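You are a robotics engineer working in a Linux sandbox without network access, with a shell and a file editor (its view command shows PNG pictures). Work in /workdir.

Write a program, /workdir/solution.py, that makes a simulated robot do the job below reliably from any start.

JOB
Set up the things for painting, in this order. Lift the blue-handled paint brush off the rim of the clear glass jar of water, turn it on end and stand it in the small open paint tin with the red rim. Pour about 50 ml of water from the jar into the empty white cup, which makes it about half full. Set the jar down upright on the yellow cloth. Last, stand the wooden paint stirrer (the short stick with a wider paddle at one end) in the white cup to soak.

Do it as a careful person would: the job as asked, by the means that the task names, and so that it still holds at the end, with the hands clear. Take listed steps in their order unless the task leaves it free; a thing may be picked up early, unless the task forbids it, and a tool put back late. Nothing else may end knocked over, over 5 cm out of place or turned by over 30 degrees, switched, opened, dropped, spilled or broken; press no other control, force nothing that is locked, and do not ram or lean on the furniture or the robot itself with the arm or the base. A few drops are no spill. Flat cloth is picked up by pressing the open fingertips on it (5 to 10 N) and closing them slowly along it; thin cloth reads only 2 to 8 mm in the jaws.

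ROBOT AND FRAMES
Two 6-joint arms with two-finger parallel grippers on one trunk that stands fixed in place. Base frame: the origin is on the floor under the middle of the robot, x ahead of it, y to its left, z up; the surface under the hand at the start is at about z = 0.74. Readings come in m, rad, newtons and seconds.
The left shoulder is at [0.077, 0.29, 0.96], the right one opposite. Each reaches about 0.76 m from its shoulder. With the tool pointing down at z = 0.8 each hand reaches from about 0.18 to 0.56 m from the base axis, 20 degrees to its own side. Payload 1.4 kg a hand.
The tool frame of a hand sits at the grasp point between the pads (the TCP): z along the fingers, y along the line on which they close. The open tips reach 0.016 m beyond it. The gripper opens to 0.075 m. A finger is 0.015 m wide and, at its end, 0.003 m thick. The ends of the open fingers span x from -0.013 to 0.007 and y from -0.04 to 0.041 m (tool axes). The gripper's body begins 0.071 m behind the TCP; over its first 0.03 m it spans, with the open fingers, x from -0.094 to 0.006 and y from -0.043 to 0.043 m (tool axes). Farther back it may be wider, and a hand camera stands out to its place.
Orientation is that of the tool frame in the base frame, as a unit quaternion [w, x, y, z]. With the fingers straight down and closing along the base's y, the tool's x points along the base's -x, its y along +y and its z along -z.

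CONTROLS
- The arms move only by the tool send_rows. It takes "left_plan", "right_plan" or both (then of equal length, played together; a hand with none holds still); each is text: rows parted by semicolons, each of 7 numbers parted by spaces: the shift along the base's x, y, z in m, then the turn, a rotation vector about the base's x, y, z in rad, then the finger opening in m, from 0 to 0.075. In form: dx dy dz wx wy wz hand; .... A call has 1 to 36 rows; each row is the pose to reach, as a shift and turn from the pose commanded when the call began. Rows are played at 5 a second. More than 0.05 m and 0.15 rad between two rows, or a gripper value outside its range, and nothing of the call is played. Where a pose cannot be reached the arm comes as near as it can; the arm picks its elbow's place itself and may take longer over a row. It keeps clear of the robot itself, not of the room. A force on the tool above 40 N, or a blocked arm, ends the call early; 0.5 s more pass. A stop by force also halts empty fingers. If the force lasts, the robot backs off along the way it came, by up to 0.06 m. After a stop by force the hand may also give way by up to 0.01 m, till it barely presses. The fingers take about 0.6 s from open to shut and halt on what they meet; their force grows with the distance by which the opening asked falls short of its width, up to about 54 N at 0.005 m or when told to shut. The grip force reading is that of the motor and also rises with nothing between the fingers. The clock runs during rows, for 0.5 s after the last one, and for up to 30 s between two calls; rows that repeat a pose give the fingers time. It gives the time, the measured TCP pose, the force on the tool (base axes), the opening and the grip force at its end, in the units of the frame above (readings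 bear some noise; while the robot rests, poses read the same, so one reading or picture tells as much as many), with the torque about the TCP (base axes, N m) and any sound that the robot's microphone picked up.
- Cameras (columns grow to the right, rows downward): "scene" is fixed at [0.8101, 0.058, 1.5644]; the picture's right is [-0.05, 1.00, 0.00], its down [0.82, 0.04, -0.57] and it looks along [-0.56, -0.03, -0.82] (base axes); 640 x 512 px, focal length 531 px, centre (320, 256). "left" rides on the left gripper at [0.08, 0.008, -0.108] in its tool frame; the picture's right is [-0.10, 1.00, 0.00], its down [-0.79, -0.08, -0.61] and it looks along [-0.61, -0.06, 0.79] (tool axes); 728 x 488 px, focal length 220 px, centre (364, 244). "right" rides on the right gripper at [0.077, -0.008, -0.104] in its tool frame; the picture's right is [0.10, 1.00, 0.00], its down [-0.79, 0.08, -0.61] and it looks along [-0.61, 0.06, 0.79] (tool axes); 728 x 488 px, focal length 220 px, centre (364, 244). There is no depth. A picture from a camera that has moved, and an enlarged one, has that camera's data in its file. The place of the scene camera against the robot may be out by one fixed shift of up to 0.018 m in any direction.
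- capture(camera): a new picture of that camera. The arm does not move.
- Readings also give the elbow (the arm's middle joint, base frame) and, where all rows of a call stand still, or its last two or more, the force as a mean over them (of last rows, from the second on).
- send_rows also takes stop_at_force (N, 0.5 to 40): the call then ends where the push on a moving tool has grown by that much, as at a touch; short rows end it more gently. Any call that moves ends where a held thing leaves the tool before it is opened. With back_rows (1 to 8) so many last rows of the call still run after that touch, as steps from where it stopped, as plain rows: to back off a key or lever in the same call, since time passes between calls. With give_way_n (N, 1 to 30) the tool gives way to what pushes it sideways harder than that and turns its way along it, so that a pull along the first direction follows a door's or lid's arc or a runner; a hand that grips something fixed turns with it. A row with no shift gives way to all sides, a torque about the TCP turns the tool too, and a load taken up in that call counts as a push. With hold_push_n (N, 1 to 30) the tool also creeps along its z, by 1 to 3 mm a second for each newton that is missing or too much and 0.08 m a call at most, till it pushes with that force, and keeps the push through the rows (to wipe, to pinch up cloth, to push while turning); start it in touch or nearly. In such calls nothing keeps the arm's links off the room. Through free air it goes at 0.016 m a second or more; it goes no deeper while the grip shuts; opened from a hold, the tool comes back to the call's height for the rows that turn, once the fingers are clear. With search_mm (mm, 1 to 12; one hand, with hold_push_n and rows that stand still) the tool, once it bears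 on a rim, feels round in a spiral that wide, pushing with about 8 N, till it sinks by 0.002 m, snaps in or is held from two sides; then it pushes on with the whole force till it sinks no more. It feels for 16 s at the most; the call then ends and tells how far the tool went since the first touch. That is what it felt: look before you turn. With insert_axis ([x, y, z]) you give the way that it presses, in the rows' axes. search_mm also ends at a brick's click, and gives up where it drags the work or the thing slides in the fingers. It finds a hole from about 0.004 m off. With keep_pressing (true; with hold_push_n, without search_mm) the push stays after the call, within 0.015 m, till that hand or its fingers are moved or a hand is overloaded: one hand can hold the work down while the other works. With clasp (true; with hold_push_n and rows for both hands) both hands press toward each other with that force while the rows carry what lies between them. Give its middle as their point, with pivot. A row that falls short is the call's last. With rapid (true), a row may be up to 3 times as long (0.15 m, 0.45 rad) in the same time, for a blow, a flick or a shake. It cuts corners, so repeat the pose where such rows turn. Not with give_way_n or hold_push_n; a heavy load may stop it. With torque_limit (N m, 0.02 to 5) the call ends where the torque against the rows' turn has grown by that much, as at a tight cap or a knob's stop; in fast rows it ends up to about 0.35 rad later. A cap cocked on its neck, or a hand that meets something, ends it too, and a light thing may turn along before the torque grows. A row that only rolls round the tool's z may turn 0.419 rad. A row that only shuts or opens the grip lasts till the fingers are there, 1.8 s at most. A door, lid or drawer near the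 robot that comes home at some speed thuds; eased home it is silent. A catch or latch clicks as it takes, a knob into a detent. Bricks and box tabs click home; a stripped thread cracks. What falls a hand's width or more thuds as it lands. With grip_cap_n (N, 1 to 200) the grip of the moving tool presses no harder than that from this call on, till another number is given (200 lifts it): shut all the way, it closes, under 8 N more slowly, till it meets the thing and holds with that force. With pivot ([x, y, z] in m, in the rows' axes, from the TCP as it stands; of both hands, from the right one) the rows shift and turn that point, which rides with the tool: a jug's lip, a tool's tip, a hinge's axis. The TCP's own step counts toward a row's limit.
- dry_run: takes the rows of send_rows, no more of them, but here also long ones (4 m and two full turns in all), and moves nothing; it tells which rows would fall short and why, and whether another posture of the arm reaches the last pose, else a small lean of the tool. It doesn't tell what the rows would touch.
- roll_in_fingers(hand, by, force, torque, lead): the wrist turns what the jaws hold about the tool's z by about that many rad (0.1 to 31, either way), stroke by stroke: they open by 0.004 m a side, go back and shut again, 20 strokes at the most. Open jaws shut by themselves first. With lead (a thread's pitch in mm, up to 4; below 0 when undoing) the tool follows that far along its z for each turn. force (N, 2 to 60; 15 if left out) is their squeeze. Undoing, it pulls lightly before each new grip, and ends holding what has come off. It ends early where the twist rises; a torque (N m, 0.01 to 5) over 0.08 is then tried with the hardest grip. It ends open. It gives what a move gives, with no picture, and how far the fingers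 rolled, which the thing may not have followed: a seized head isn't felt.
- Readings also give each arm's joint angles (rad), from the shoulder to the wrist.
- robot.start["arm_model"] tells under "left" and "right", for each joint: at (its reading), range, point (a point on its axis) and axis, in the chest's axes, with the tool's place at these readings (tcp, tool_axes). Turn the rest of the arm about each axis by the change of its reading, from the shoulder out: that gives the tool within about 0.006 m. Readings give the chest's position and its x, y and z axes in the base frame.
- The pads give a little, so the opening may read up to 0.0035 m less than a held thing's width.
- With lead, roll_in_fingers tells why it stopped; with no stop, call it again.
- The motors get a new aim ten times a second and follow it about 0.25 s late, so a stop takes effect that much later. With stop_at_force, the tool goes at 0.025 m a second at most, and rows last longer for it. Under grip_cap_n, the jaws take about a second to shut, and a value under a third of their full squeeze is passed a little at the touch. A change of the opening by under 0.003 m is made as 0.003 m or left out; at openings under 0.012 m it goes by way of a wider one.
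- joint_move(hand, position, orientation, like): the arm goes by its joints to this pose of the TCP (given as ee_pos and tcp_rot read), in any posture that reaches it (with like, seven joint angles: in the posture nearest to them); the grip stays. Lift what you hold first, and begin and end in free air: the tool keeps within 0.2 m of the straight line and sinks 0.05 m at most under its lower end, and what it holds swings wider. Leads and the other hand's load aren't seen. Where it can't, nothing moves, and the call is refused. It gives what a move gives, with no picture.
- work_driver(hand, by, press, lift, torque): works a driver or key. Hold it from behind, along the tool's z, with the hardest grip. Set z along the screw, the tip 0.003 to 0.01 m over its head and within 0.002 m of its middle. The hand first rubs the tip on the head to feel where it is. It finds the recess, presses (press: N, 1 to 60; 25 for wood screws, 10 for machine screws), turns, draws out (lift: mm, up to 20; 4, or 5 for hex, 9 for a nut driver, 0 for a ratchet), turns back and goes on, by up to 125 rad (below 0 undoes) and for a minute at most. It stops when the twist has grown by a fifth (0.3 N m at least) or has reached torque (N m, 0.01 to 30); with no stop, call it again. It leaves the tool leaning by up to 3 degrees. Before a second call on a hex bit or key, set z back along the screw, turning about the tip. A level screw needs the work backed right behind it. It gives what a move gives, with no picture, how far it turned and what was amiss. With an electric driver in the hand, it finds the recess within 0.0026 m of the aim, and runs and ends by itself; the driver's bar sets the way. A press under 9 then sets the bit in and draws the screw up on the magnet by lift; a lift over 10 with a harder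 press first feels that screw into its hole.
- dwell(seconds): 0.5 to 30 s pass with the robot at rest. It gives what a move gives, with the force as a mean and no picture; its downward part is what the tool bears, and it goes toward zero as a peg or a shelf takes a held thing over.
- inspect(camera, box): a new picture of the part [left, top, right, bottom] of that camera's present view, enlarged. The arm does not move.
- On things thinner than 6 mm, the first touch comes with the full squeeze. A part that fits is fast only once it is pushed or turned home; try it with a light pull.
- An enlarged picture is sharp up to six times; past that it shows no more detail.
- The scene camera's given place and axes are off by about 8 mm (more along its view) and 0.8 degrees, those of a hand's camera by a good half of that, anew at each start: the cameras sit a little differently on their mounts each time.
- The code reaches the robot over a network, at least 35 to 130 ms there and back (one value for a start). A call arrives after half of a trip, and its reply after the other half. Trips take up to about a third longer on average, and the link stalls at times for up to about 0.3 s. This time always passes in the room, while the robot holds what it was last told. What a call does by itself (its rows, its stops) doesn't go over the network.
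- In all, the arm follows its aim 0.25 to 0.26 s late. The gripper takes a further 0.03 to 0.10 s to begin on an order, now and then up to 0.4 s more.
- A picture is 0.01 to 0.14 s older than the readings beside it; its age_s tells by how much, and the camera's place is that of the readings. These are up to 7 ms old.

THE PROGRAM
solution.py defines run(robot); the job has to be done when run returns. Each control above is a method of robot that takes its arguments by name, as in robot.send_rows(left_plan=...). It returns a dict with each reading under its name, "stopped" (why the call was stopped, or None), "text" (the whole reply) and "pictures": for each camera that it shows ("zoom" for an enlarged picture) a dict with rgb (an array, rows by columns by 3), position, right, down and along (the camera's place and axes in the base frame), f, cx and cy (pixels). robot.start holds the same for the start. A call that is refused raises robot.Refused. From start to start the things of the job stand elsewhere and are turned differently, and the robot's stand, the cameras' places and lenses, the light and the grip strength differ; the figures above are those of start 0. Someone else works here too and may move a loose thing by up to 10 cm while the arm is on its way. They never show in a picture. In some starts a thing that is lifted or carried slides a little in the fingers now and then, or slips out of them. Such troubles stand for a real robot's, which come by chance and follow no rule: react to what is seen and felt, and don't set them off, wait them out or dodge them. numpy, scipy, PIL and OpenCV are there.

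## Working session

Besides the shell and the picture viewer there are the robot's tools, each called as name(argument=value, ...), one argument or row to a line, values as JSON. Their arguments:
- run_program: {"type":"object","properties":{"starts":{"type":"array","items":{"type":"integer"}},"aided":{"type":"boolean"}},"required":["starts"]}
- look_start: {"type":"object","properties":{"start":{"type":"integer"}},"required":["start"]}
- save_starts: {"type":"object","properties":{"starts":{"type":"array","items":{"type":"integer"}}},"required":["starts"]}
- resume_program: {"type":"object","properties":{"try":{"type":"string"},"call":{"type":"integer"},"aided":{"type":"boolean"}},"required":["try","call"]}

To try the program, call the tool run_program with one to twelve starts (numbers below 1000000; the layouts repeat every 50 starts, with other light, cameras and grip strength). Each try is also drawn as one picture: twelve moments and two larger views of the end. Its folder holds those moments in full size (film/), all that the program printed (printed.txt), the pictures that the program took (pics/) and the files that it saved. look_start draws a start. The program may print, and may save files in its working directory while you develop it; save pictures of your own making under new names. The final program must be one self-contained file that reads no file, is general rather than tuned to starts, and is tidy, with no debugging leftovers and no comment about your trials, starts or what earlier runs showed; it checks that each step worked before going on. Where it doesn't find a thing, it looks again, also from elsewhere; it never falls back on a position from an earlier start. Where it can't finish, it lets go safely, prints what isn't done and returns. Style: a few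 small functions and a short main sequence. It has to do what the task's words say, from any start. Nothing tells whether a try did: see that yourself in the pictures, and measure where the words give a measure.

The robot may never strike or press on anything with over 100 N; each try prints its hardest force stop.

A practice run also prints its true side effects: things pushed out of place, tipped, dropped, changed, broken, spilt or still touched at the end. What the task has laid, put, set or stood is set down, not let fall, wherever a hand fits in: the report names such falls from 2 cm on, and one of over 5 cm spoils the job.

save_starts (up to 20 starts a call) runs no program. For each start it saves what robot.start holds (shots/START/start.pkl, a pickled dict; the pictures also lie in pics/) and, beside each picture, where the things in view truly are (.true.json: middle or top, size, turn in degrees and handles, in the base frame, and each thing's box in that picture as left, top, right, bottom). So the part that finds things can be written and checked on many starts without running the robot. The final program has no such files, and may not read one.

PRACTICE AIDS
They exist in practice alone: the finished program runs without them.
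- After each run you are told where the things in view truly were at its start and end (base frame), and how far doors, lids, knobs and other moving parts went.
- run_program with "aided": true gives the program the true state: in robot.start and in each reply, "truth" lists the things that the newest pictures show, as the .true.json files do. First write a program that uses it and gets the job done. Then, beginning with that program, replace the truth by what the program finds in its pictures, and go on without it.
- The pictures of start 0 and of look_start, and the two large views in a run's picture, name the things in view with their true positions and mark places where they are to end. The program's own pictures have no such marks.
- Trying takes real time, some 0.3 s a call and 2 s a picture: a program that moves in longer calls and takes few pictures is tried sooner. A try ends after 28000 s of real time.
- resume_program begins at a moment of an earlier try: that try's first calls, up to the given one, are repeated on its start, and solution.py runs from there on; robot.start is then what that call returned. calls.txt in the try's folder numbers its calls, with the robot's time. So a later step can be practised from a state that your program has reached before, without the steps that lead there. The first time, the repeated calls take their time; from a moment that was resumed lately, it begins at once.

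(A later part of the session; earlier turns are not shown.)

```bash
cd /workdir/dev; ls; cat mk.sh; cat parts/10_geometry.py parts/20_arm.py
```

```text
S0.pkl
S3.pkl
S9.pkl
a.txt
b.txt
base.py
dbg.py
e_cal.py
e_close.py
e_dry.py
e_fric.py
e_geo.py
f2.py
f3.py
fake.py
fit1.py
fit2.py
fit3.py
fit4.py
k0.py
lib.py
m0.png
m1.png
mk.sh
par.sh
parts
pick_poses.py
reg.py
reg0.pkl
reg3.pkl
reg9.pkl
show.py
t1.py
t2.py
t3.py
tab.py
v1.py
v10.py
v2.py
v3.py
v4.py
v5.py
v6.py
v7.py
v8.py
v9.py
#!/bin/sh
cd /workdir/dev; cat parts/*.py "$@" > ../solution.py
"""Sets up the things for painting: brush into the tin, 50 ml of water into the
cup, jar onto the cloth, stirrer into the cup.

The arms' readings and the cameras' stated places are only roughly right, so the
program first calibrates them against one another on the grain of the bench.
Things are then found by matching their outlines in the pictures, and each grasp
is picked from many candidates for reach and clearance.
"""
import functools
import itertools

import cv2
import numpy as np
from scipy.optimize import least_squares
from scipy.spatial.transform import Rotation

BENCH = 0.74
X, Y, Z = np.eye(3)
rad, inv = np.radians, np.linalg.inv


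class Trouble(Exception):
    """A step cannot be done."""


class Retry(Exception):
    """Something has moved, slipped or been in the way; the step may be tried anew."""


# ---------------------------------------------------------------- geometry

def unit(v):
    return v / (np.linalg.norm(v, axis=-1, keepdims=True) + 1e-12)


def frame(place=(0, 0, 0), turn=np.eye(3)):
    """4x4 poses from places and rotation matrices."""
    place, turn = np.asarray(place, float), np.asarray(turn, float)
    pose = np.zeros(np.broadcast_shapes(place.shape[:-1], turn.shape[:-2]) + (4, 4))
    pose[..., :3, :3], pose[..., :3, 3], pose[..., 3, 3] = turn, place, 1
    return pose


def spin(axis, angle):
    """Poses turned about coordinate axis 0, 1 or 2."""
    i, j = (axis + 1) % 3, (axis + 2) % 3
    pose = np.zeros(np.shape(angle) + (4, 4))
    pose[..., axis, axis] = pose[..., 3, 3] = 1
    pose[..., i, i] = pose[..., j, j] = np.cos(angle)
    pose[..., j, i], pose[..., i, j] = np.sin(angle), -np.sin(angle)
    return pose


def nudge(six):
    """Poses from shifts and rotation vectors."""
    return frame(six[..., :3], Rotation.from_rotvec(six[..., 3:]).as_matrix())


def slide(x=0, y=0, z=0):
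    """Poses that are only shifted."""
    return frame(np.stack(np.broadcast_arrays(x, y, z), -1))


def raised(pose, height):
    return slide(z=height) @ pose


def backed(tool, distance):
    return tool @ slide(z=-np.asarray(distance))


def apply(pose, points):
    return np.asarray(points) @ np.swapaxes(pose[..., :3, :3], -1, -2) + pose[..., None, :3, 3]


def gap(start, end):
    """Shift and rotation vector, in base axes, that lead from one pose to another."""
    turn = Rotation.from_matrix(end[..., :3, :3] @ np.swapaxes(start[..., :3, :3], -1, -2))
    return end[..., :3, 3] - start[..., :3, 3], turn.as_rotvec()


def between(start, end, count):
    """Evenly spaced poses on the straight way from start to end."""
    shift, turn = gap(start, end)
    part = np.linspace(0, 1, count)[:, None]
    return frame(start[:3, 3] + part * shift, Rotation.from_rotvec(part * turn).as_matrix() @ start[:3, :3])


def grid(*ranges):
    """All combinations of the given values, one flat array for each range."""
    return [values.ravel() for values in np.meshgrid(*ranges, indexing='ij')]


def span(reach, step):
    return np.arange(-round(reach / step), round(reach / step) + 1) * step


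# ---------------------------------------------------------------- the arms

# Joints: base yaw, shoulder, elbow, wrist pitch, wrist yaw, roll; each with its axis,
# its place on the link before it, and the mass and centre of the link that it moves.
LINKS = [(2, (0, 0, 0), 0.0, (0, 0, 0)),
         (1, (0.02, 0, 0), 1.4, (0, 0, 0.132)),
         (1, (0, 0, 0.264), 1.0, (-0.03, 0, 0.122)),
         (1, (-0.06, 0, 0.245), 0.45, (0, 0, 0.037)),
         (0, (0, 0, 0.074), 0.37, (0, 0, 0.02)),
         (2, (0, 0, 0), 0.6, (0, 0, 0.07))]
WRIST_TO_TCP = np.array([0.044, 0, 0.1663])
LOWEST = np.array([-2.5, -1.53, 0.04, -1.535, -1.535, -2.059])
HIGHEST = np.array([2.5, 2.05, 3.05, 1.535, 1.535, 2.059])
FRICTION = rad([0.24, 0.55, 0.45, 0.40, 0.28, 0.26])    # how far a reading trails its command
PLAY = rad([0.13, 0.06, 0.0, 0.02, 0.06, 0.03])         # how far a link trails its reading
GIVE = rad([0.0, 0.04, 0.10, 0.45, 1.0, 0.0])           # how far a link sags per N m
OPEN = 0.075


def chain(base, joints):
    """The poses of the six links, and last that of the tool."""
    poses = [base]
    for j, (axis, place, _, _) in enumerate(LINKS):
        poses.append(poses[-1] @ frame(place) @ spin(axis, joints[..., j]))
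    return poses[1:] + [poses[-1] @ frame(WRIST_TO_TCP)]


def unchain(base, tool):
    """The joints, elbow up, that give these tool poses; NaN where out of reach."""
    local = inv(base) @ tool
    wrist = local[..., :3, 3] - local[..., :3, :3] @ WRIST_TO_TCP
    yaw = np.arctan2(wrist[..., 1], wrist[..., 0])
    turn = spin(2, -yaw) @ local
    pitch = (np.arctan2(turn[..., 0, 2], turn[..., 2, 2]) + 1) % (2 * np.pi) - 1
    out = np.hypot(wrist[..., 0], wrist[..., 1]) - 0.02 - 0.074 * np.sin(pitch)
    up = wrist[..., 2] - 0.074 * np.cos(pitch)
    upper, fore = 0.264, np.hypot(0.06, 0.245)
    cosine = (out ** 2 + up ** 2 - upper ** 2 - fore ** 2) / (2 * upper * fore)
    bend = np.arccos(np.where(abs(cosine) <= 1, cosine, np.nan))
    shoulder = np.arctan2(out, up) - np.arctan2(fore * np.sin(bend), upper + fore * cosine)
    elbow = bend + np.arctan2(0.06, 0.245)
    return np.stack([yaw, shoulder, elbow, pitch - shoulder - elbow,
                     -np.arcsin(np.clip(turn[..., 1, 2], -1, 1)),
                     np.arctan2(turn[..., 1, 0], turn[..., 1, 1])], -1)


def sag(joints, load):
    """How far each link hangs beyond its reading, with this many kg in the hand."""
    poses = chain(np.eye(4), joints)
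    weights = [(mass, apply(pose, [centre])[..., 0, :]) for pose, (_, _, mass, centre) in zip(poses, LINKS)]
    weights.append((load, poses[-1][..., :3, 3]))
    torques = [sum(9.81 * mass * np.cross(Z, at - poses[j][..., :3, 3]) for mass, at in weights[j:])
               * poses[j][..., :3, LINKS[j][0]] for j in range(6)]
    return GIVE * np.stack(torques, -2).sum(-1)


def leeway(joints):
    """The angle left to the nearest joint limit or to a stretched elbow."""
    room = np.minimum(joints - LOWEST, HIGHEST - joints).min(-1)
    return np.nan_to_num(np.minimum(room, joints[..., 2] - 0.45), nan=-1.0)


class Arm:
    """One arm. Its joints are those of the readings; its poses are the calibrated ones."""

    def __init__(self, robot, name):
        self.robot, self.name = robot, name
        self.side = 1 if name == 'right' else -1
        self.stated_base = frame((0.06, -0.3 * self.side, 0.96))
        self.errors = np.zeros(18)      # joint zeros, base pose, camera pose
        self.trend = np.zeros(6)        # which way each joint last moved
        self.opening = OPEN
        self.held = None                # the shape in the fingers, and its pose in the tool's frame
        self.read(robot.start)
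        stated_tool = chain(self.stated_base, self.joints)[-1]
        self.stated_mount = inv(stated_tool) @ stated_pose(robot.start['pictures'][name])

    def read(self, reply):
        angles = np.array(reply[self.name + '_joint angles'])[[0, 1, 3, 4, 5, 6]]
        self.joints = (angles - [0, 0, 0, 0, np.pi / 2, 0]) * self.mirror()
        self.width = reply[self.name + '_width']
        self.force = np.array(reply[self.name + '_wrist_force'])

    def mirror(self):
        return np.array([self.side, 1, 1, 1, self.side, self.side])

    def base(self):
        return self.stated_base @ nudge(self.errors[6:12])

    def mount(self):
        return self.stated_mount @ nudge(self.errors[12:])

    @property
    def load(self):
        return self.held[0].mass if self.held else 0.0

    def bent(self):
        """The joints as they stand now, short of their unknown zeros."""
        return self.joints + sag(self.joints, self.load) - PLAY * self.trend

    def links(self, joints):
        return chain(self.base(), joints + self.errors[:6] + sag(joints, self.load))

    def pose(self):
        return chain(self.base(), self.bent() + self.errors[:6])[-1]

    def solve(self, tool):
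        joints = unchain(self.base(), tool) - self.errors[:6]
        return joints - sag(joints, self.load)

    def rows_for(self, path, speed):
        """Respaces a path of joints to rows that start and end gently."""
        tools = chain(self.stated_base, path)[-1]
        shift, turn = (np.linalg.norm(part, axis=-1) for part in gap(tools[:-1], tools[1:]))
        length = np.r_[0, np.cumsum(np.maximum(shift / 0.034, turn / 0.1) / speed + 1e-6)]
        part = np.linspace(0, 1, int(1.25 * length[-1]) + 2)[1:]
        at = length[-1] * (part - 0.25 * np.sin(2 * np.pi * part) / (2 * np.pi))
        return np.stack([np.interp(at, length, values) for values in path.T], -1)

    def send(self, rows, **options):
        """Plays rows of joints, each pushed on by as much as friction will hold it back."""
        start = chain(self.stated_base, self.joints + FRICTION * self.trend)[-1]
        aims, last = [], self.joints
        for row in rows:
            moving = abs(row - last) > rad(0.15)
            self.trend = np.where(moving, np.sign(row - last), self.trend)
            last = np.where(moving, row, last)
            aims.append(row + FRICTION * self.trend)
        steps = np.hstack(gap(start, chain(self.stated_base, np.array(aims))[-1]))
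        plan = ';'.join(' '.join(f'{value:.5f}' for value in (*step, self.opening)) for step in steps)
        reply = self.robot.send_rows(**{self.name + '_plan': plan}, **options)
        self.read(reply)
        return reply['stopped']

    def follow(self, path, speed=1.0):
        """Moves along a path of joints and checks that it got there with what it held."""
        if not np.isfinite(path).all():
            raise Retry(f'the {self.name} arm cannot reach that far')
        rows = self.rows_for(np.vstack([self.joints, np.clip(path, LOWEST, HIGHEST)]), speed)
        for part in np.array_split(rows, (len(rows) + 34) // 35):
            stopped = self.send(np.vstack([part, part[-1]]))
            if self.held and self.width < self.held[0].least_width:
                name, self.held = self.held[0].name, None
                raise Retry(f'the {name} has slipped out of the fingers')
            if stopped or abs(self.joints - part[-1]).max() > rad(7):
                raise Retry(f'the {self.name} arm was held up ({stopped or "it fell short"})')

    def line(self, tool, speed=0.5):
        self.follow(self.solve(between(self.pose(), tool, 25)[1:]), speed)

    def reach(self, tool, speed=0.5, within=0.002):
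        """Goes straight to a pose and corrects what is left over."""
        for _ in range(3):
            self.line(tool, speed)
            if np.linalg.norm(gap(self.pose(), tool)[0]) < within:
                break

    def touch_down(self, depth):
        """Sinks by small steps till the hand stays behind its command; tells whether it did."""
        top, sunk = self.pose()[2, 3], 0.0
        while sunk < depth:
            self.line(raised(self.pose(), -0.002), 0.2)
            sunk += 0.002
            if sunk - (top - self.pose()[2, 3]) > 0.0035:
                return True
        return False

    def grip(self, opening):
        self.opening = opening
        self.send([self.joints] * 4, grip_cap_n=40)
```

```bash
cd /workdir/dev; cat parts/30_views.py parts/40_rig.py
```

```text
# ---------------------------------------------------------------- pictures

def stated_pose(picture):
    axes = np.stack([picture['right'], picture['down'], picture['along']], 1)
    return frame(picture['position'], Rotation.from_matrix(axes).as_matrix())


def blur(image, sigma):
    return cv2.GaussianBlur(image, (0, 0), sigma)


def pick(image, pixels):
    return cv2.remap(image, pixels.astype(np.float32), None, cv2.INTER_LINEAR)


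class View:
    """A picture with its camera's pose."""

    def __init__(self, picture, pose, balance=1.0):
        self.rgb = (picture['rgb'] / balance).astype(np.float32)
        self.lens = np.array([[picture['f'], 0, picture['cx'] - 0.5],
                              [0, picture['f'], picture['cy'] - 0.5], [0, 0, 1]])
        self.pose = pose
        self.open = np.ones(self.rgb.shape[:2], np.float32)     # 0 where something is known to be in the way

    @property
    def eye(self):
        return self.pose[:3, 3]

    def tones(self):
        """Images in which a step of 1 is a clear edge of one colour, and one of the edges' directions."""
        r, g, b = np.moveaxis(self.rgb, 2, 0)
        total = r + g + b + 60
        light = np.log(total / 3)
        red, blue, tan, yellow = (np.maximum(image, 0) / total for image in (
            (r - np.maximum(g, b) - abs(g - b)) / 0.12, (b - np.maximum(r, g)) / 0.09,
            np.minimum(r - b, 2.2 * (g - b) - 0.6 * (r - b)) / 0.06, (np.minimum(r, g) - b - abs(r - g)) / 0.1))
        plain = 1 - np.clip(red + blue + tan - 0.5, 0, 1)
        above = light - np.percentile(light[::4, ::4], 30)
        dx, dy = (cv2.Sobel(blur(light, 0.7), -1, *order) for order in ((1, 0), (0, 1)))
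        steep = dx ** 2 + dy ** 2
        return {'red': red, 'blue': blue, 'yellow': yellow, 'white': above / 0.55 * plain, 'water': above / 0.2 * plain,
                'wood': np.clip(above / 0.5 - 0.3, 0, 1.3) * cv2.dilate(np.minimum(tan, 1.3), np.ones((5, 5))),
                'line': np.dstack([dy ** 2 - dx ** 2, -2 * dx * dy]) / (steep + 6 * np.median(steep) + 1e-4)[..., None]}

    def depth(self, points):
        return (points - self.eye) @ self.pose[:3, 2]

    def hide(self, centres, radii):
        """Marks the outline of a body, given as balls, as being in the way."""
        angle = rad(np.arange(0, 360, 45))
        ring = np.c_[np.cos(angle), np.sin(angle)] @ self.pose[:3, :2].T
        points = (centres[:, None] + np.reshape(radii, (-1, 1, 1)) * ring).reshape(-1, 3)
        pixels = self.project(points[self.depth(points) > 0.015])
        if len(pixels):
            cv2.fillConvexPoly(self.open, cv2.convexHull(np.clip(pixels, -2e4, 2e4).astype(np.int32)), 0)

    def project(self, points):
        """Pixel places of points; far outside the picture for those behind the camera."""
        seen = (points - self.eye) @ (self.pose[:3, :3] @ self.lens.T)
        return np.where(seen[..., 2:] > 0.01, seen[..., :2] / np.maximum(seen[..., 2:], 0.01), -1e4)

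    def ground(self, pixels, height=BENCH):
        """Where the rays through these pixels meet a level."""
        rays = np.c_[pixels, np.ones(len(pixels))] @ (self.pose[:3, :3] @ inv(self.lens)).T
        return self.eye + rays * (height - self.eye[2]) / rays[:, 2:]

    def sample(self, image, points):
        """An image's values where it shows points given as rows by columns by 3."""
        return pick(image, self.project(points))


CELL = 0.0015
PLAN = np.stack(np.meshgrid(np.arange(0.12, 0.9, CELL), np.arange(-0.55, 0.6, CELL), [BENCH], indexing='ij'), -1)[:, :, 0]


def cell_of(points):
    return (points[..., :2] - PLAN[0, 0, :2]) / CELL


def colour_cast(view):
    """The tint that the camera gives to the dark grey bench."""
    colours = view.sample(blur(view.rgb, 1.5), PLAN[60:400:4, 100:650:4]).reshape(-1, 3)
    colours = colours[colours.min(1) > 5]
    colours = colours[colours.sum(1) < np.percentile(colours.sum(1), 60)]
    return np.median(colours / colours.mean(1, keepdims=True), 0)


def bare_bench(view):
    """Which cells of the plan show something dark, grey and smooth."""
    rgb = blur(view.rgb, 1.0)
    light = np.log(rgb.mean(2) + 10)
    edge = np.hypot(cv2.Sobel(light, -1, 1, 0), cv2.Sobel(light, -1, 0, 1)) / 8
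    bare = (edge < 0.075) & (np.ptp(rgb, axis=2) < 0.33 * (rgb.mean(2) + 25)) & (rgb.mean(2) < 175)
    bare = cv2.erode(bare.astype(np.float32), np.ones((3, 3)))
    steep = np.linalg.norm(PLAN - view.eye, axis=-1) < 3.2 * (view.eye[2] - BENCH)
    return ((view.sample(bare, PLAN) > 0.99) & steep).astype(np.float32)


def grain(view):
    """The mottling of the bench as seen from straight above, and where it is seen."""
    bare = bare_bench(view)
    light = view.sample(np.log(blur(view.rgb, 1.0).mean(2) + 10), PLAN) * bare
    fine, coarse = (blur(light, sigma) / (blur(bare, sigma) + 1e-4) for sigma in (1.3, 6))
    detail = (fine - coarse) * bare
    spread = np.sqrt(blur(detail ** 2, 10) / (blur(bare, 10) + 1e-4))
    return np.clip(detail / (spread + 0.006), -2.5, 2.5), bare


def peak_offset(before, peak, after):
    return (before - after) / (2 * (before + after - 2 * peak) - 1e-9)


def match_grain(view, reference, reach, half=22):
    """Points on the bench where the view puts them, and where the reference does."""
    (detail, bare), (known, known_bare) = grain(view), reference
    known = np.pad(known, reach)
    pairs = []
    for i, j in itertools.product(*(range(0, size - 2 * half, half) for size in bare.shape)):
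        patch = np.s_[i:i + 2 * half, j:j + 2 * half]
        shared = bare[patch] * known_bare[patch]
        if shared.mean() < 0.4:
            continue
        window = known[i:i + 2 * (half + reach), j:j + 2 * (half + reach)]
        fit = cv2.matchTemplate(window, detail[patch], cv2.TM_CCORR_NORMED)
        _, best, _, (b, a) = cv2.minMaxLoc(fit)
        if best > 0.4 and 0 < min(a, b) and max(a, b) < 2 * reach:
            shift = a - reach + peak_offset(*fit[a - 1:a + 2, b]), b - reach + peak_offset(*fit[a, b - 1:b + 2]), 0
            middle = np.average(PLAN[patch].reshape(-1, 3), 0, shared.ravel())
            pairs.append((middle, middle + CELL * np.array(shift)))
    return np.reshape(pairs, (-1, 2, 3))


def agreeing(pairs, within):
    """Those pairs that one mapping of the plane explains, if there are enough of them."""
    if len(pairs) >= 12:
        _, good = cv2.findHomography(1e3 * pairs[:, 0, :2], 1e3 * pairs[:, 1, :2], cv2.RANSAC, 1e3 * within)
        if good is not None and good.sum() >= max(12, 0.3 * len(pairs)):
            return pairs[good.ravel() > 0]
    return pairs[:0]


# ---------------------------------------------------------------- calibration

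ARM_DOUBT = np.r_[0.02, 0.02, 0.02, 0.05, 0.04, 0.04,           # joint zeros
                  0.008, 0.005, 0.004, 0.006, 0.014, 0.002,     # base pose
                  0.005, 0.005, 0.007, 0.008, 0.008, 0.008]     # camera pose
SCENE_DOUBT = np.r_[[0.015] * 3, [0.014] * 3]


class Rig:
    """Both arms and the three cameras, brought into one frame."""

    def __init__(self, robot):
        self.robot = robot
        self.arms = [Arm(robot, 'left'), Arm(robot, 'right')]
        self.pictures = dict(robot.start['pictures'])
        self.casts = {name: colour_cast(View(picture, stated_pose(picture)))
                      for name, picture in self.pictures.items()}
        self.scene_errors = np.zeros(6)
        self.bench_view = None
        self.sightings = []

    def other(self, arm):
        return self.arms[1 - self.arms.index(arm)]

    def camera_pose(self, arm=None):
        if arm:
            return arm.pose() @ arm.mount()
        return stated_pose(self.pictures['scene']) @ nudge(self.scene_errors)

    def faces(self, arm, point):
        """Whether a point lies in the field of a hand's camera; the scene camera always counts."""
        x, y, z = apply(inv(self.camera_pose(arm)), [point])[0]
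        return not arm or (abs(x) < 1.6 * z and abs(y) < 1.1 * z)

    def look(self, arm=None, at=None, size=0.1):
        """A picture from a hand's or the scene camera, enlarged round a point if one is given."""
        name, pose = arm.name if arm else 'scene', self.camera_pose(arm)
        if at is None:
            picture = self.robot.capture(camera=name)['pictures'][name]
        else:
            whole = View(self.pictures[name], pose)
            full = np.array(whole.rgb.shape[1::-1])
            pixels = whole.lens[0, 0] * size / max((at - whole.eye) @ pose[:3, 2], 0.05)
            box = full * np.clip(pixels / full[1], 1 / 6, 0.95)
            corner = np.clip(whole.project(at) - box / 2, 0, full - box)
            picture = self.robot.inspect(camera=name, box=[int(v) for v in (*corner, *(corner + box))])['pictures']['zoom']
        return View(picture, pose, self.casts[name])

    def sight(self, arm):
        """Keeps a picture of the bench from where the hand is now."""
        view = self.look(arm)
        self.sightings.append({'arm': arm, 'joints': arm.bent(), 'view': view})
        return view

    def adopt(self, errors):
        self.arms[0].errors, self.arms[1].errors, self.scene_errors = np.split(errors, [18, 36])
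        self.bench_view.pose = self.camera_pose()
        for arm in self.arms:
            own = [sighting for sighting in self.sightings if sighting['arm'] is arm]
            joints = np.array([sighting['joints'] for sighting in own]) + arm.errors[:6]
            for sighting, pose in zip(own, chain(arm.base(), joints)[-1] @ arm.mount()):
                sighting['view'].pose = pose

    def refit(self, reach, within, only=None):
        """Matches the sightings to the scene picture and fits all errors to the matches."""
        reference = grain(self.bench_view)
        for sighting in only or self.sightings:
            pairs = agreeing(match_grain(sighting['view'], reference, reach), within)
            sighting['pixels'] = sighting['view'].project(pairs[:, 0]), self.bench_view.project(pairs[:, 1])
        doubt = np.r_[ARM_DOUBT, ARM_DOUBT, SCENE_DOUBT]

        def misfit(errors):
            self.adopt(errors)
            pixels = np.concatenate([(s['view'].project(self.bench_view.ground(s['pixels'][1])) - s['pixels'][0]).ravel()
                                     for s in self.sightings])
            return np.r_[pixels / (1 + pixels ** 2) ** 0.25 / 2, errors / doubt]

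        start = np.r_[self.arms[0].errors, self.arms[1].errors, self.scene_errors]
        fit = least_squares(misfit, start, x_scale=doubt, max_nfev=25, ftol=1e-4)
        self.adopt(fit.x)
        return np.median(abs(fit.fun[:-len(doubt)])) * 2

    def matched(self, arm):
        return sum(len(s['pixels'][0]) >= 25 for s in self.sightings if s['arm'] is arm)


PARK = np.array([-0.1, -0.5, 1.85, 1.3, 0, 0])
SURVEY = np.array([[0.03, -0.06, 2.23, 0.72, -0.81, 0.5], [0.16, 0.16, 1.83, 1.28, 0.19, 1.9],
                   [0.54, 0.78, 0.89, 1.28, -0.41, 1.01], [0.61, 0.69, 1.22, 1.33, 0.71, -0.4],
                   [1.35, 0.43, 1.73, 1.28, 0.76, -1.26], [0.81, 0.23, 2.03, 0.84, 0.6, -1.54],
                   [1.2, 0.0, 2.44, -0.43, 0.17, -1.8], [0.68, -0.72, 2.46, 0.79, -0.22, -1.87]])


def calibrate(rig):
    """Shows the bench to each hand's camera from several postures and fits the rig to it."""
    for arm in rig.arms:
        arm.follow([PARK * arm.mirror()])
    rig.bench_view = rig.look()
    for arm in rig.arms:
        for joints in [*SURVEY, PARK]:
            arm.follow([joints * arm.mirror()])
            rig.sight(arm)
    for reach, within in ((45, 0.006), (16, 0.004), (5, 0.002)):
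        misfit = rig.refit(reach, within)
    if misfit > 1 or min(rig.matched(arm) for arm in rig.arms) < 4:
        raise Trouble('the cameras could not be calibrated on the bench')
```

```bash
cd /workdir/dev; cat parts/50_outline.py parts/60_bench.py
```

```text
# ---------------------------------------------------------------- outlines
#
# A thing's pose has its origin at the foot (for a stick: the working end) and its z along the
# thing. Its outline is a list of edges: points, directions and tone. The points are given along
# the thing's axis, across the line of sight, and toward the camera. The directions lead out of
# the tone; for a 'line', which may be light or dark, they run along it.

def arc(radius, height, middle, half, tone, outward=1):
    """Part of a circle about the axis; angles are degrees from the side that faces the camera."""
    angle = rad(np.linspace(middle - half, middle + half, half // 6))
    out = np.c_[0 * angle, np.sin(angle), np.cos(angle)]
    normals = outward * (out - np.cos(angle)[:, None] * X) * [0.7, 1, 0.7]
    return radius * out + height * X, np.cross(X, out) if tone == 'line' else normals, tone


def flanks(foot, head, count, tone):
    """Both sides between two (radius, height) pairs."""
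    radius, height = np.linspace(foot, head, count).T
    sign = np.repeat([1, -1], count)
    points = np.c_[np.tile(height, 2), np.tile(radius, 2) * sign, 0 * sign]
    return points, np.outer(sign, X if tone == 'line' else Y), tone


def end(height, half, outward, tone):
    across = np.linspace(-half, half, 5)
    return np.outer(across, Y) + height * X, np.tile(outward * X, (5, 1)), tone


class Shape:
    """A vessel, or a stick if the colour of its handle is given."""

    def __init__(self, name, radius, length, detail, enough, edges, colour=None, mass=0.0):
        self.name, self.radius, self.length, self.edges, self.colour = name, radius, length, edges, colour
        self.detail, self.enough = detail, enough       # size of its finest feature; score that counts as found
        self.mass, self.least_width = mass, 0.003 if colour else 1.7 * radius
        angle, height = grid(rad(np.arange(0, 360, 120 if colour else 45)), np.linspace(0, length, 9 if colour else 4))
        self.skin = np.c_[radius * np.cos(angle), radius * np.sin(angle), height]

    def middle(self, pose):
        return pose[..., :3, 3] + pose[..., :3, 2] * self.length / 2

    def distance(self, pose, points):
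        local = apply(inv(pose), points)
        out = np.hypot(local[..., 0], local[..., 1]) - self.radius
        over = abs(local[..., 2] - self.length / 2) - self.length / 2
        return np.hypot(np.maximum(out, 0), np.maximum(over, 0)) + np.minimum(np.maximum(out, over), 0)


CUP = Shape('cup', 0.027, 0.060, detail=0.002, enough=0.6, edges=[
    arc(0.027, 0.060, 180, 90, 'white'), arc(0.0195, 0.0, 0, 65, 'white'),
    flanks((0.0205, 0.008), (0.0265, 0.055), 7, 'white')])
TIN = Shape('tin', 0.028, 0.045, detail=0.0015, enough=0.55, edges=[
    arc(0.028, 0.045, 180, 120, 'red'), arc(0.0253, 0.045, 0, 80, 'red', -1), arc(0.0253, 0.045, 0, 60, 'white'),
    arc(0.0255, 0.040, 180, 60, 'red', -1), arc(0.0267, 0.004, 0, 50, 'red')])
JAR = Shape('jar', 0.032, 0.085, detail=0.0018, enough=0.45, mass=0.3, edges=[
    arc(0.0274, 0.085, 0, 175, 'line'), arc(0.0305, 0.003, 0, 80, 'line'), flanks((0.0315, 0.008), (0.0318, 0.068), 9, 'line'),
    arc(0.0295, 0.003, 0, 60, 'water'), flanks((0.0295, 0.006), (0.0295, 0.03), 4, 'water')])
BRUSH = Shape('brush', 0.008, 0.158, detail=0.0025, enough=0.55, colour='blue', edges=[
    flanks((0.006, 0.054), (0.0045, 0.154), 12, 'blue'), end(0.050, 0.003, -1, 'blue'), end(0.158, 0.002, 1, 'blue'),
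    end(0.0, 0.003, -1, 'wood'), end(0.024, 0.003, 1, 'wood')])
STIRRER = Shape('stirrer', 0.005, 0.122, detail=0.002, enough=0.6, colour='wood', edges=[
    flanks((0.004, 0.030), (0.004, 0.118), 11, 'wood'), flanks((0.007, 0.003), (0.007, 0.021), 4, 'wood'),
    end(0.0, 0.003, -1, 'wood'), end(0.122, 0.002, 1, 'wood')])


def fits(view, edges, poses, step):
    """For each pose, how well the picture shows the edges (-1 to 1), and what part of them it could show."""
    feet, axes = poses[:, :3, 3], poses[:, :3, 2]
    pixels = step * view.lens[0, 0] / max(np.median(view.depth(feet)), 0.08)
    images = {tone: blur(view.tones[tone], max(0.55 * pixels, 0.5)) for _, _, tone in edges}
    across = unit(np.cross(view.eye - feet, axes))
    bases = np.stack([axes, across, np.cross(axes, across)], 1)
    total = np.zeros((2, len(poses)))
    for (points, directions, tone), first in itertools.product(edges, range(0, len(poses), 5000)):
        part = slice(first, first + 5000)
        inside, outside = (view.project(feet[part, None] + (points + sign * step * directions) @ bases[part]) for sign in (-1, 1))
        if tone == 'line':
            dx, dy = np.moveaxis(unit(outside - inside), 2, 0)
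            rise = 2.5 * (pick(images[tone], (inside + outside) / 2) * np.dstack([dx ** 2 - dy ** 2, 2 * dx * dy])).sum(2)
        else:
            rise = 1.3 * (pick(images[tone], inside) - pick(images[tone], outside))
        seen = pick(view.open, inside) * pick(view.open, outside)
        total[:, part] += (np.tanh(rise) * seen).sum(1), seen.sum(1)
    return total / sum(len(points) for points, _, _ in edges)


def best_of(views, edges, poses, step):
    """The order of the poses, from the one that fits all views best."""
    return np.argsort(-sum(fits(view, edges, poses, step)[0] for view in views))


def scatter(count, spread):
    return np.random.default_rng(0).uniform(-1, 1, (count, 6)) * spread


def refine(views, shape, pose, about, spread):
    """Shifts and turns a pose, in the frame about and by up to spread, till it fits the views best."""
    for count, size, step, keep in ((9000, 1, 1.2, 1), (2000, 0.3, 0.8, 5), (1000, 0.1, 0.6, 20)):
        moves = scatter(count, size * spread)
        best = best_of(views, shape.edges, about @ nudge(moves) @ inv(about) @ pose, step * shape.detail)
        move = nudge(moves[best[:keep]].mean(0))
        pose, about = about @ move @ inv(about) @ pose, about @ move
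    return pose


def certainty(views, shape, pose):
    """How well the views, each allowed to be a little out, show the thing; and how much of it they could."""
    poses = nudge(scatter(400, [0.003] * 3 + [0] * 3)) @ pose
    results = [fits(view, shape.edges, poses, 0.7 * shape.detail) for view in views]
    total, seen = sum(result[:, result[0].argmax()] for result in results)
    return total / max(seen, 0.6), seen


def lying(shape, middles, headings):
    """Poses of a level stick, with x pointing up."""
    return frame(middles) @ spin(2, headings) @ spin(1, -np.pi / 2) @ slide(z=-shape.length / 2)


def candidates(views, shape, heights, area):
    """Poses in an area of the plan, with a stick's middle or a vessel's foot at these heights."""
    if not shape.colour:
        return frame(PLAN[area & (np.indices(area.shape).sum(0) % 2 == 0)])
    middles = []
    for height in heights:
        places = PLAN + height * Z
        thin = sum(cv2.morphologyEx(view.sample(np.minimum(view.tones[shape.colour], 1.5) * view.open, places),
                                    cv2.MORPH_TOPHAT, np.ones((15, 15))) for view in views) * area
        middles += list(places[::2, ::2][thin[::2, ::2] >= max(0.4, np.sort(thin[::2, ::2], None)[-1500])])
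    which, heading = grid(np.arange(len(middles)), rad(np.arange(0, 360, 3)))
    return lying(shape, np.reshape(middles, (-1, 3))[which], heading)


def likeliest(views, shape, poses, count):
    """Those of the poses, well apart, at which the views look most like the thing."""
    poses = poses[best_of(views, shape.edges, poses, 1.2 * shape.detail)] if len(poses) else poses
    for _ in range(count):
        if len(poses):
            yield poses[0]
            poses = poses[np.linalg.norm(shape.middle(poses) - shape.middle(poses[0]), axis=1) > 0.035]


# ---------------------------------------------------------------- the things on the bench

LOOKOUTS = SURVEY[[1, 3, 5]]
IN_REACH = (abs(PLAN[..., 0] - 0.46) < 0.32) & (abs(PLAN[..., 1]) < 0.48)


class Bench:
    """Where the things are, as last seen."""

    def __init__(self, rig):
        self.rig = rig
        self.places = {}
        self.clutter = np.ones(PLAN.shape[:2], np.float32)      # distance to the nearest other object

    def all_places(self):
        held = [(arm.held[0], arm.pose() @ arm.held[1]) for arm in self.rig.arms if arm.held]
        return list(self.places.items()) + held

    def views(self, shape=None, point=None, size=None):
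        """Pictures round a point from all cameras that face it, with what may hide the shape marked."""
        views = []
        for eye in [None] + self.rig.arms:
            if point is None or self.rig.faces(eye, point):
                view = self.rig.look(eye, point, size)
                far = 9 if point is None else np.linalg.norm(point - view.eye)
                for centres, radii in [body for arm in self.rig.arms for body in bodies(arm, arm is not eye)]:
                    if np.linalg.norm(centres - view.eye, axis=1).min() < far:
                        view.hide(centres, radii + 0.001)
                for other, pose in self.all_places():
                    if other is not shape and np.linalg.norm(other.middle(pose) - view.eye) < far - 0.01:
                        view.hide(apply(pose, other.skin), 0.001)
                view.open *= np.clip(0.25 / far, 0.5, 1) if eye else 1
                views.append(view)
        return views

    def close_views(self, shape, pose):
        return self.views(shape, shape.middle(pose), 0.07 + 0.85 * shape.length)

    def close_look(self, shape, pose):
        """The best fit of a resting thing near a pose, with its certainty and how much of it was in view."""
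        views, middle = self.close_views(shape, pose), frame(shape.middle(pose))
        if shape.colour:
            about = middle @ frame(turn=pose[:3, :3])
            poses = [refine(views, shape, middle @ spin(2, turn) @ inv(middle) @ pose, about, np.array([0, 0.012, 0.05, 0.1, 0, 0]))
                     for turn in (0, np.pi)]
        else:
            poses = [refine(views, shape, pose, middle, np.array([0.03, 0.03, 0, 0, 0, 0]))]
        return max(((pose, *certainty(views, shape, pose)) for pose in poses), key=lambda fit: fit[1])

    def search(self, shape, around):
        """Looks for a thing round a point, or everywhere, and then closely at the likeliest places."""
        area = IN_REACH if around is None else np.linalg.norm((PLAN - around)[..., :2], axis=-1) < 0.14
        for other, place in self.places.items():
            if other is not shape and not other.colour and not shape.colour:
                area = area & (other.distance(place, PLAN) > 0.015)
        views = self.views(shape, around, 0.36)
        heights = (JAR.length + 0.006, 0.006) if shape is BRUSH else (0.004,)
        poses = likeliest(views, shape, candidates(views, shape, heights, area), 3)
        return max((self.close_look(shape, pose) for pose in poses), key=lambda fit: fit[1], default=(None, 0, 0))

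    def outlooks(self):
        """Stops at the hands' present postures, and then at others that they take if they are free."""
        yield
        for joints in [PARK, *LOOKOUTS]:
            for arm in self.rig.arms:
                if not arm.held:
                    travel(self, arm, arm.links(joints * arm.mirror())[-1])
                    yield
                    park(self, arm)

    def find(self, shape):
        """Finds a thing that stands or lies on the bench, wherever it has got to."""
        last = self.places.get(shape)
        looks = [lambda: self.search(shape, None)]
        if last is not None:
            looks[:0] = [lambda: self.close_look(shape, last), lambda: self.search(shape, shape.middle(last))]
        for _ in self.outlooks():
            for look in looks:
                pose, score, _ = look()
                if score >= shape.enough:
                    self.places[shape] = pose
                    return pose
        raise Trouble(f'the {shape.name} is not to be seen')

    def confirm(self, shape):
        """The place of a thing, looked at once more just before the hand gets there."""
        last = self.places[shape]
        pose, score, seen = self.close_look(shape, last)
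        if score >= shape.enough:
            self.places[shape] = pose
        shift, turn = np.linalg.norm(gap(last, self.places[shape]), axis=1)
        if shift > 0.015 or turn > rad(12) or (score < shape.enough and seen > 0.4):
            raise Retry(f'the {shape.name} is not where it was')
        return self.places[shape]

    def find_cloth(self):
        """Places on the cloth, and how far each is from the cloth's edge."""
        yellow = np.zeros(PLAN.shape[:2], bool)
        for _ in self.outlooks():
            for view in self.views():
                steep = np.linalg.norm(PLAN - view.eye, axis=-1) < 2.5 * (view.eye[2] - BENCH)
                yellow |= (view.sample(blur(view.tones['yellow'], 1), PLAN) > 1) & steep
            inset = CELL * cv2.distanceTransform(np.pad(yellow, 1).astype(np.uint8), cv2.DIST_L2, 5)[1:-1, 1:-1]
            if inset.max() > 0.06:
                good = inset[::10, ::10] > 0.048
                return PLAN[::10, ::10][good], inset[::10, ::10][good]
        raise Trouble('the cloth is not to be seen')

    def map_clutter(self):
        """Notes where there is something other than bare bench, cloth or the things of the job."""
        free = PLAN[..., 0] < 0.24
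        for view in [self.rig.look()] + [sighting['view'] for sighting in self.rig.sightings]:
            free |= (bare_bench(view) > 0) | (view.sample(view.tones['yellow'], PLAN) > 1)
        for shape, pose in self.places.items():
            free |= shape.distance(pose, PLAN) < 0.02
        free = cv2.morphologyEx(free.astype(np.uint8), cv2.MORPH_CLOSE, np.ones((6, 6)))
        self.clutter = CELL * cv2.distanceTransform(free, cv2.DIST_L2, 5)

    def distance(self, points, spare):
        """From points to the nearest thing; other objects are taken to be as high as the tin."""
        i, j = np.moveaxis(np.clip(cell_of(points), 0, np.array(self.clutter.shape) - 1).astype(int), -1, 0)
        nearest = np.hypot(self.clutter[i, j], np.maximum(points[..., 2] - BENCH - TIN.length, 0)) + 0.008
        for shape, pose in self.places.items():
            if shape not in spare:
                nearest = np.minimum(nearest, shape.distance(pose, points))
        return nearest
```

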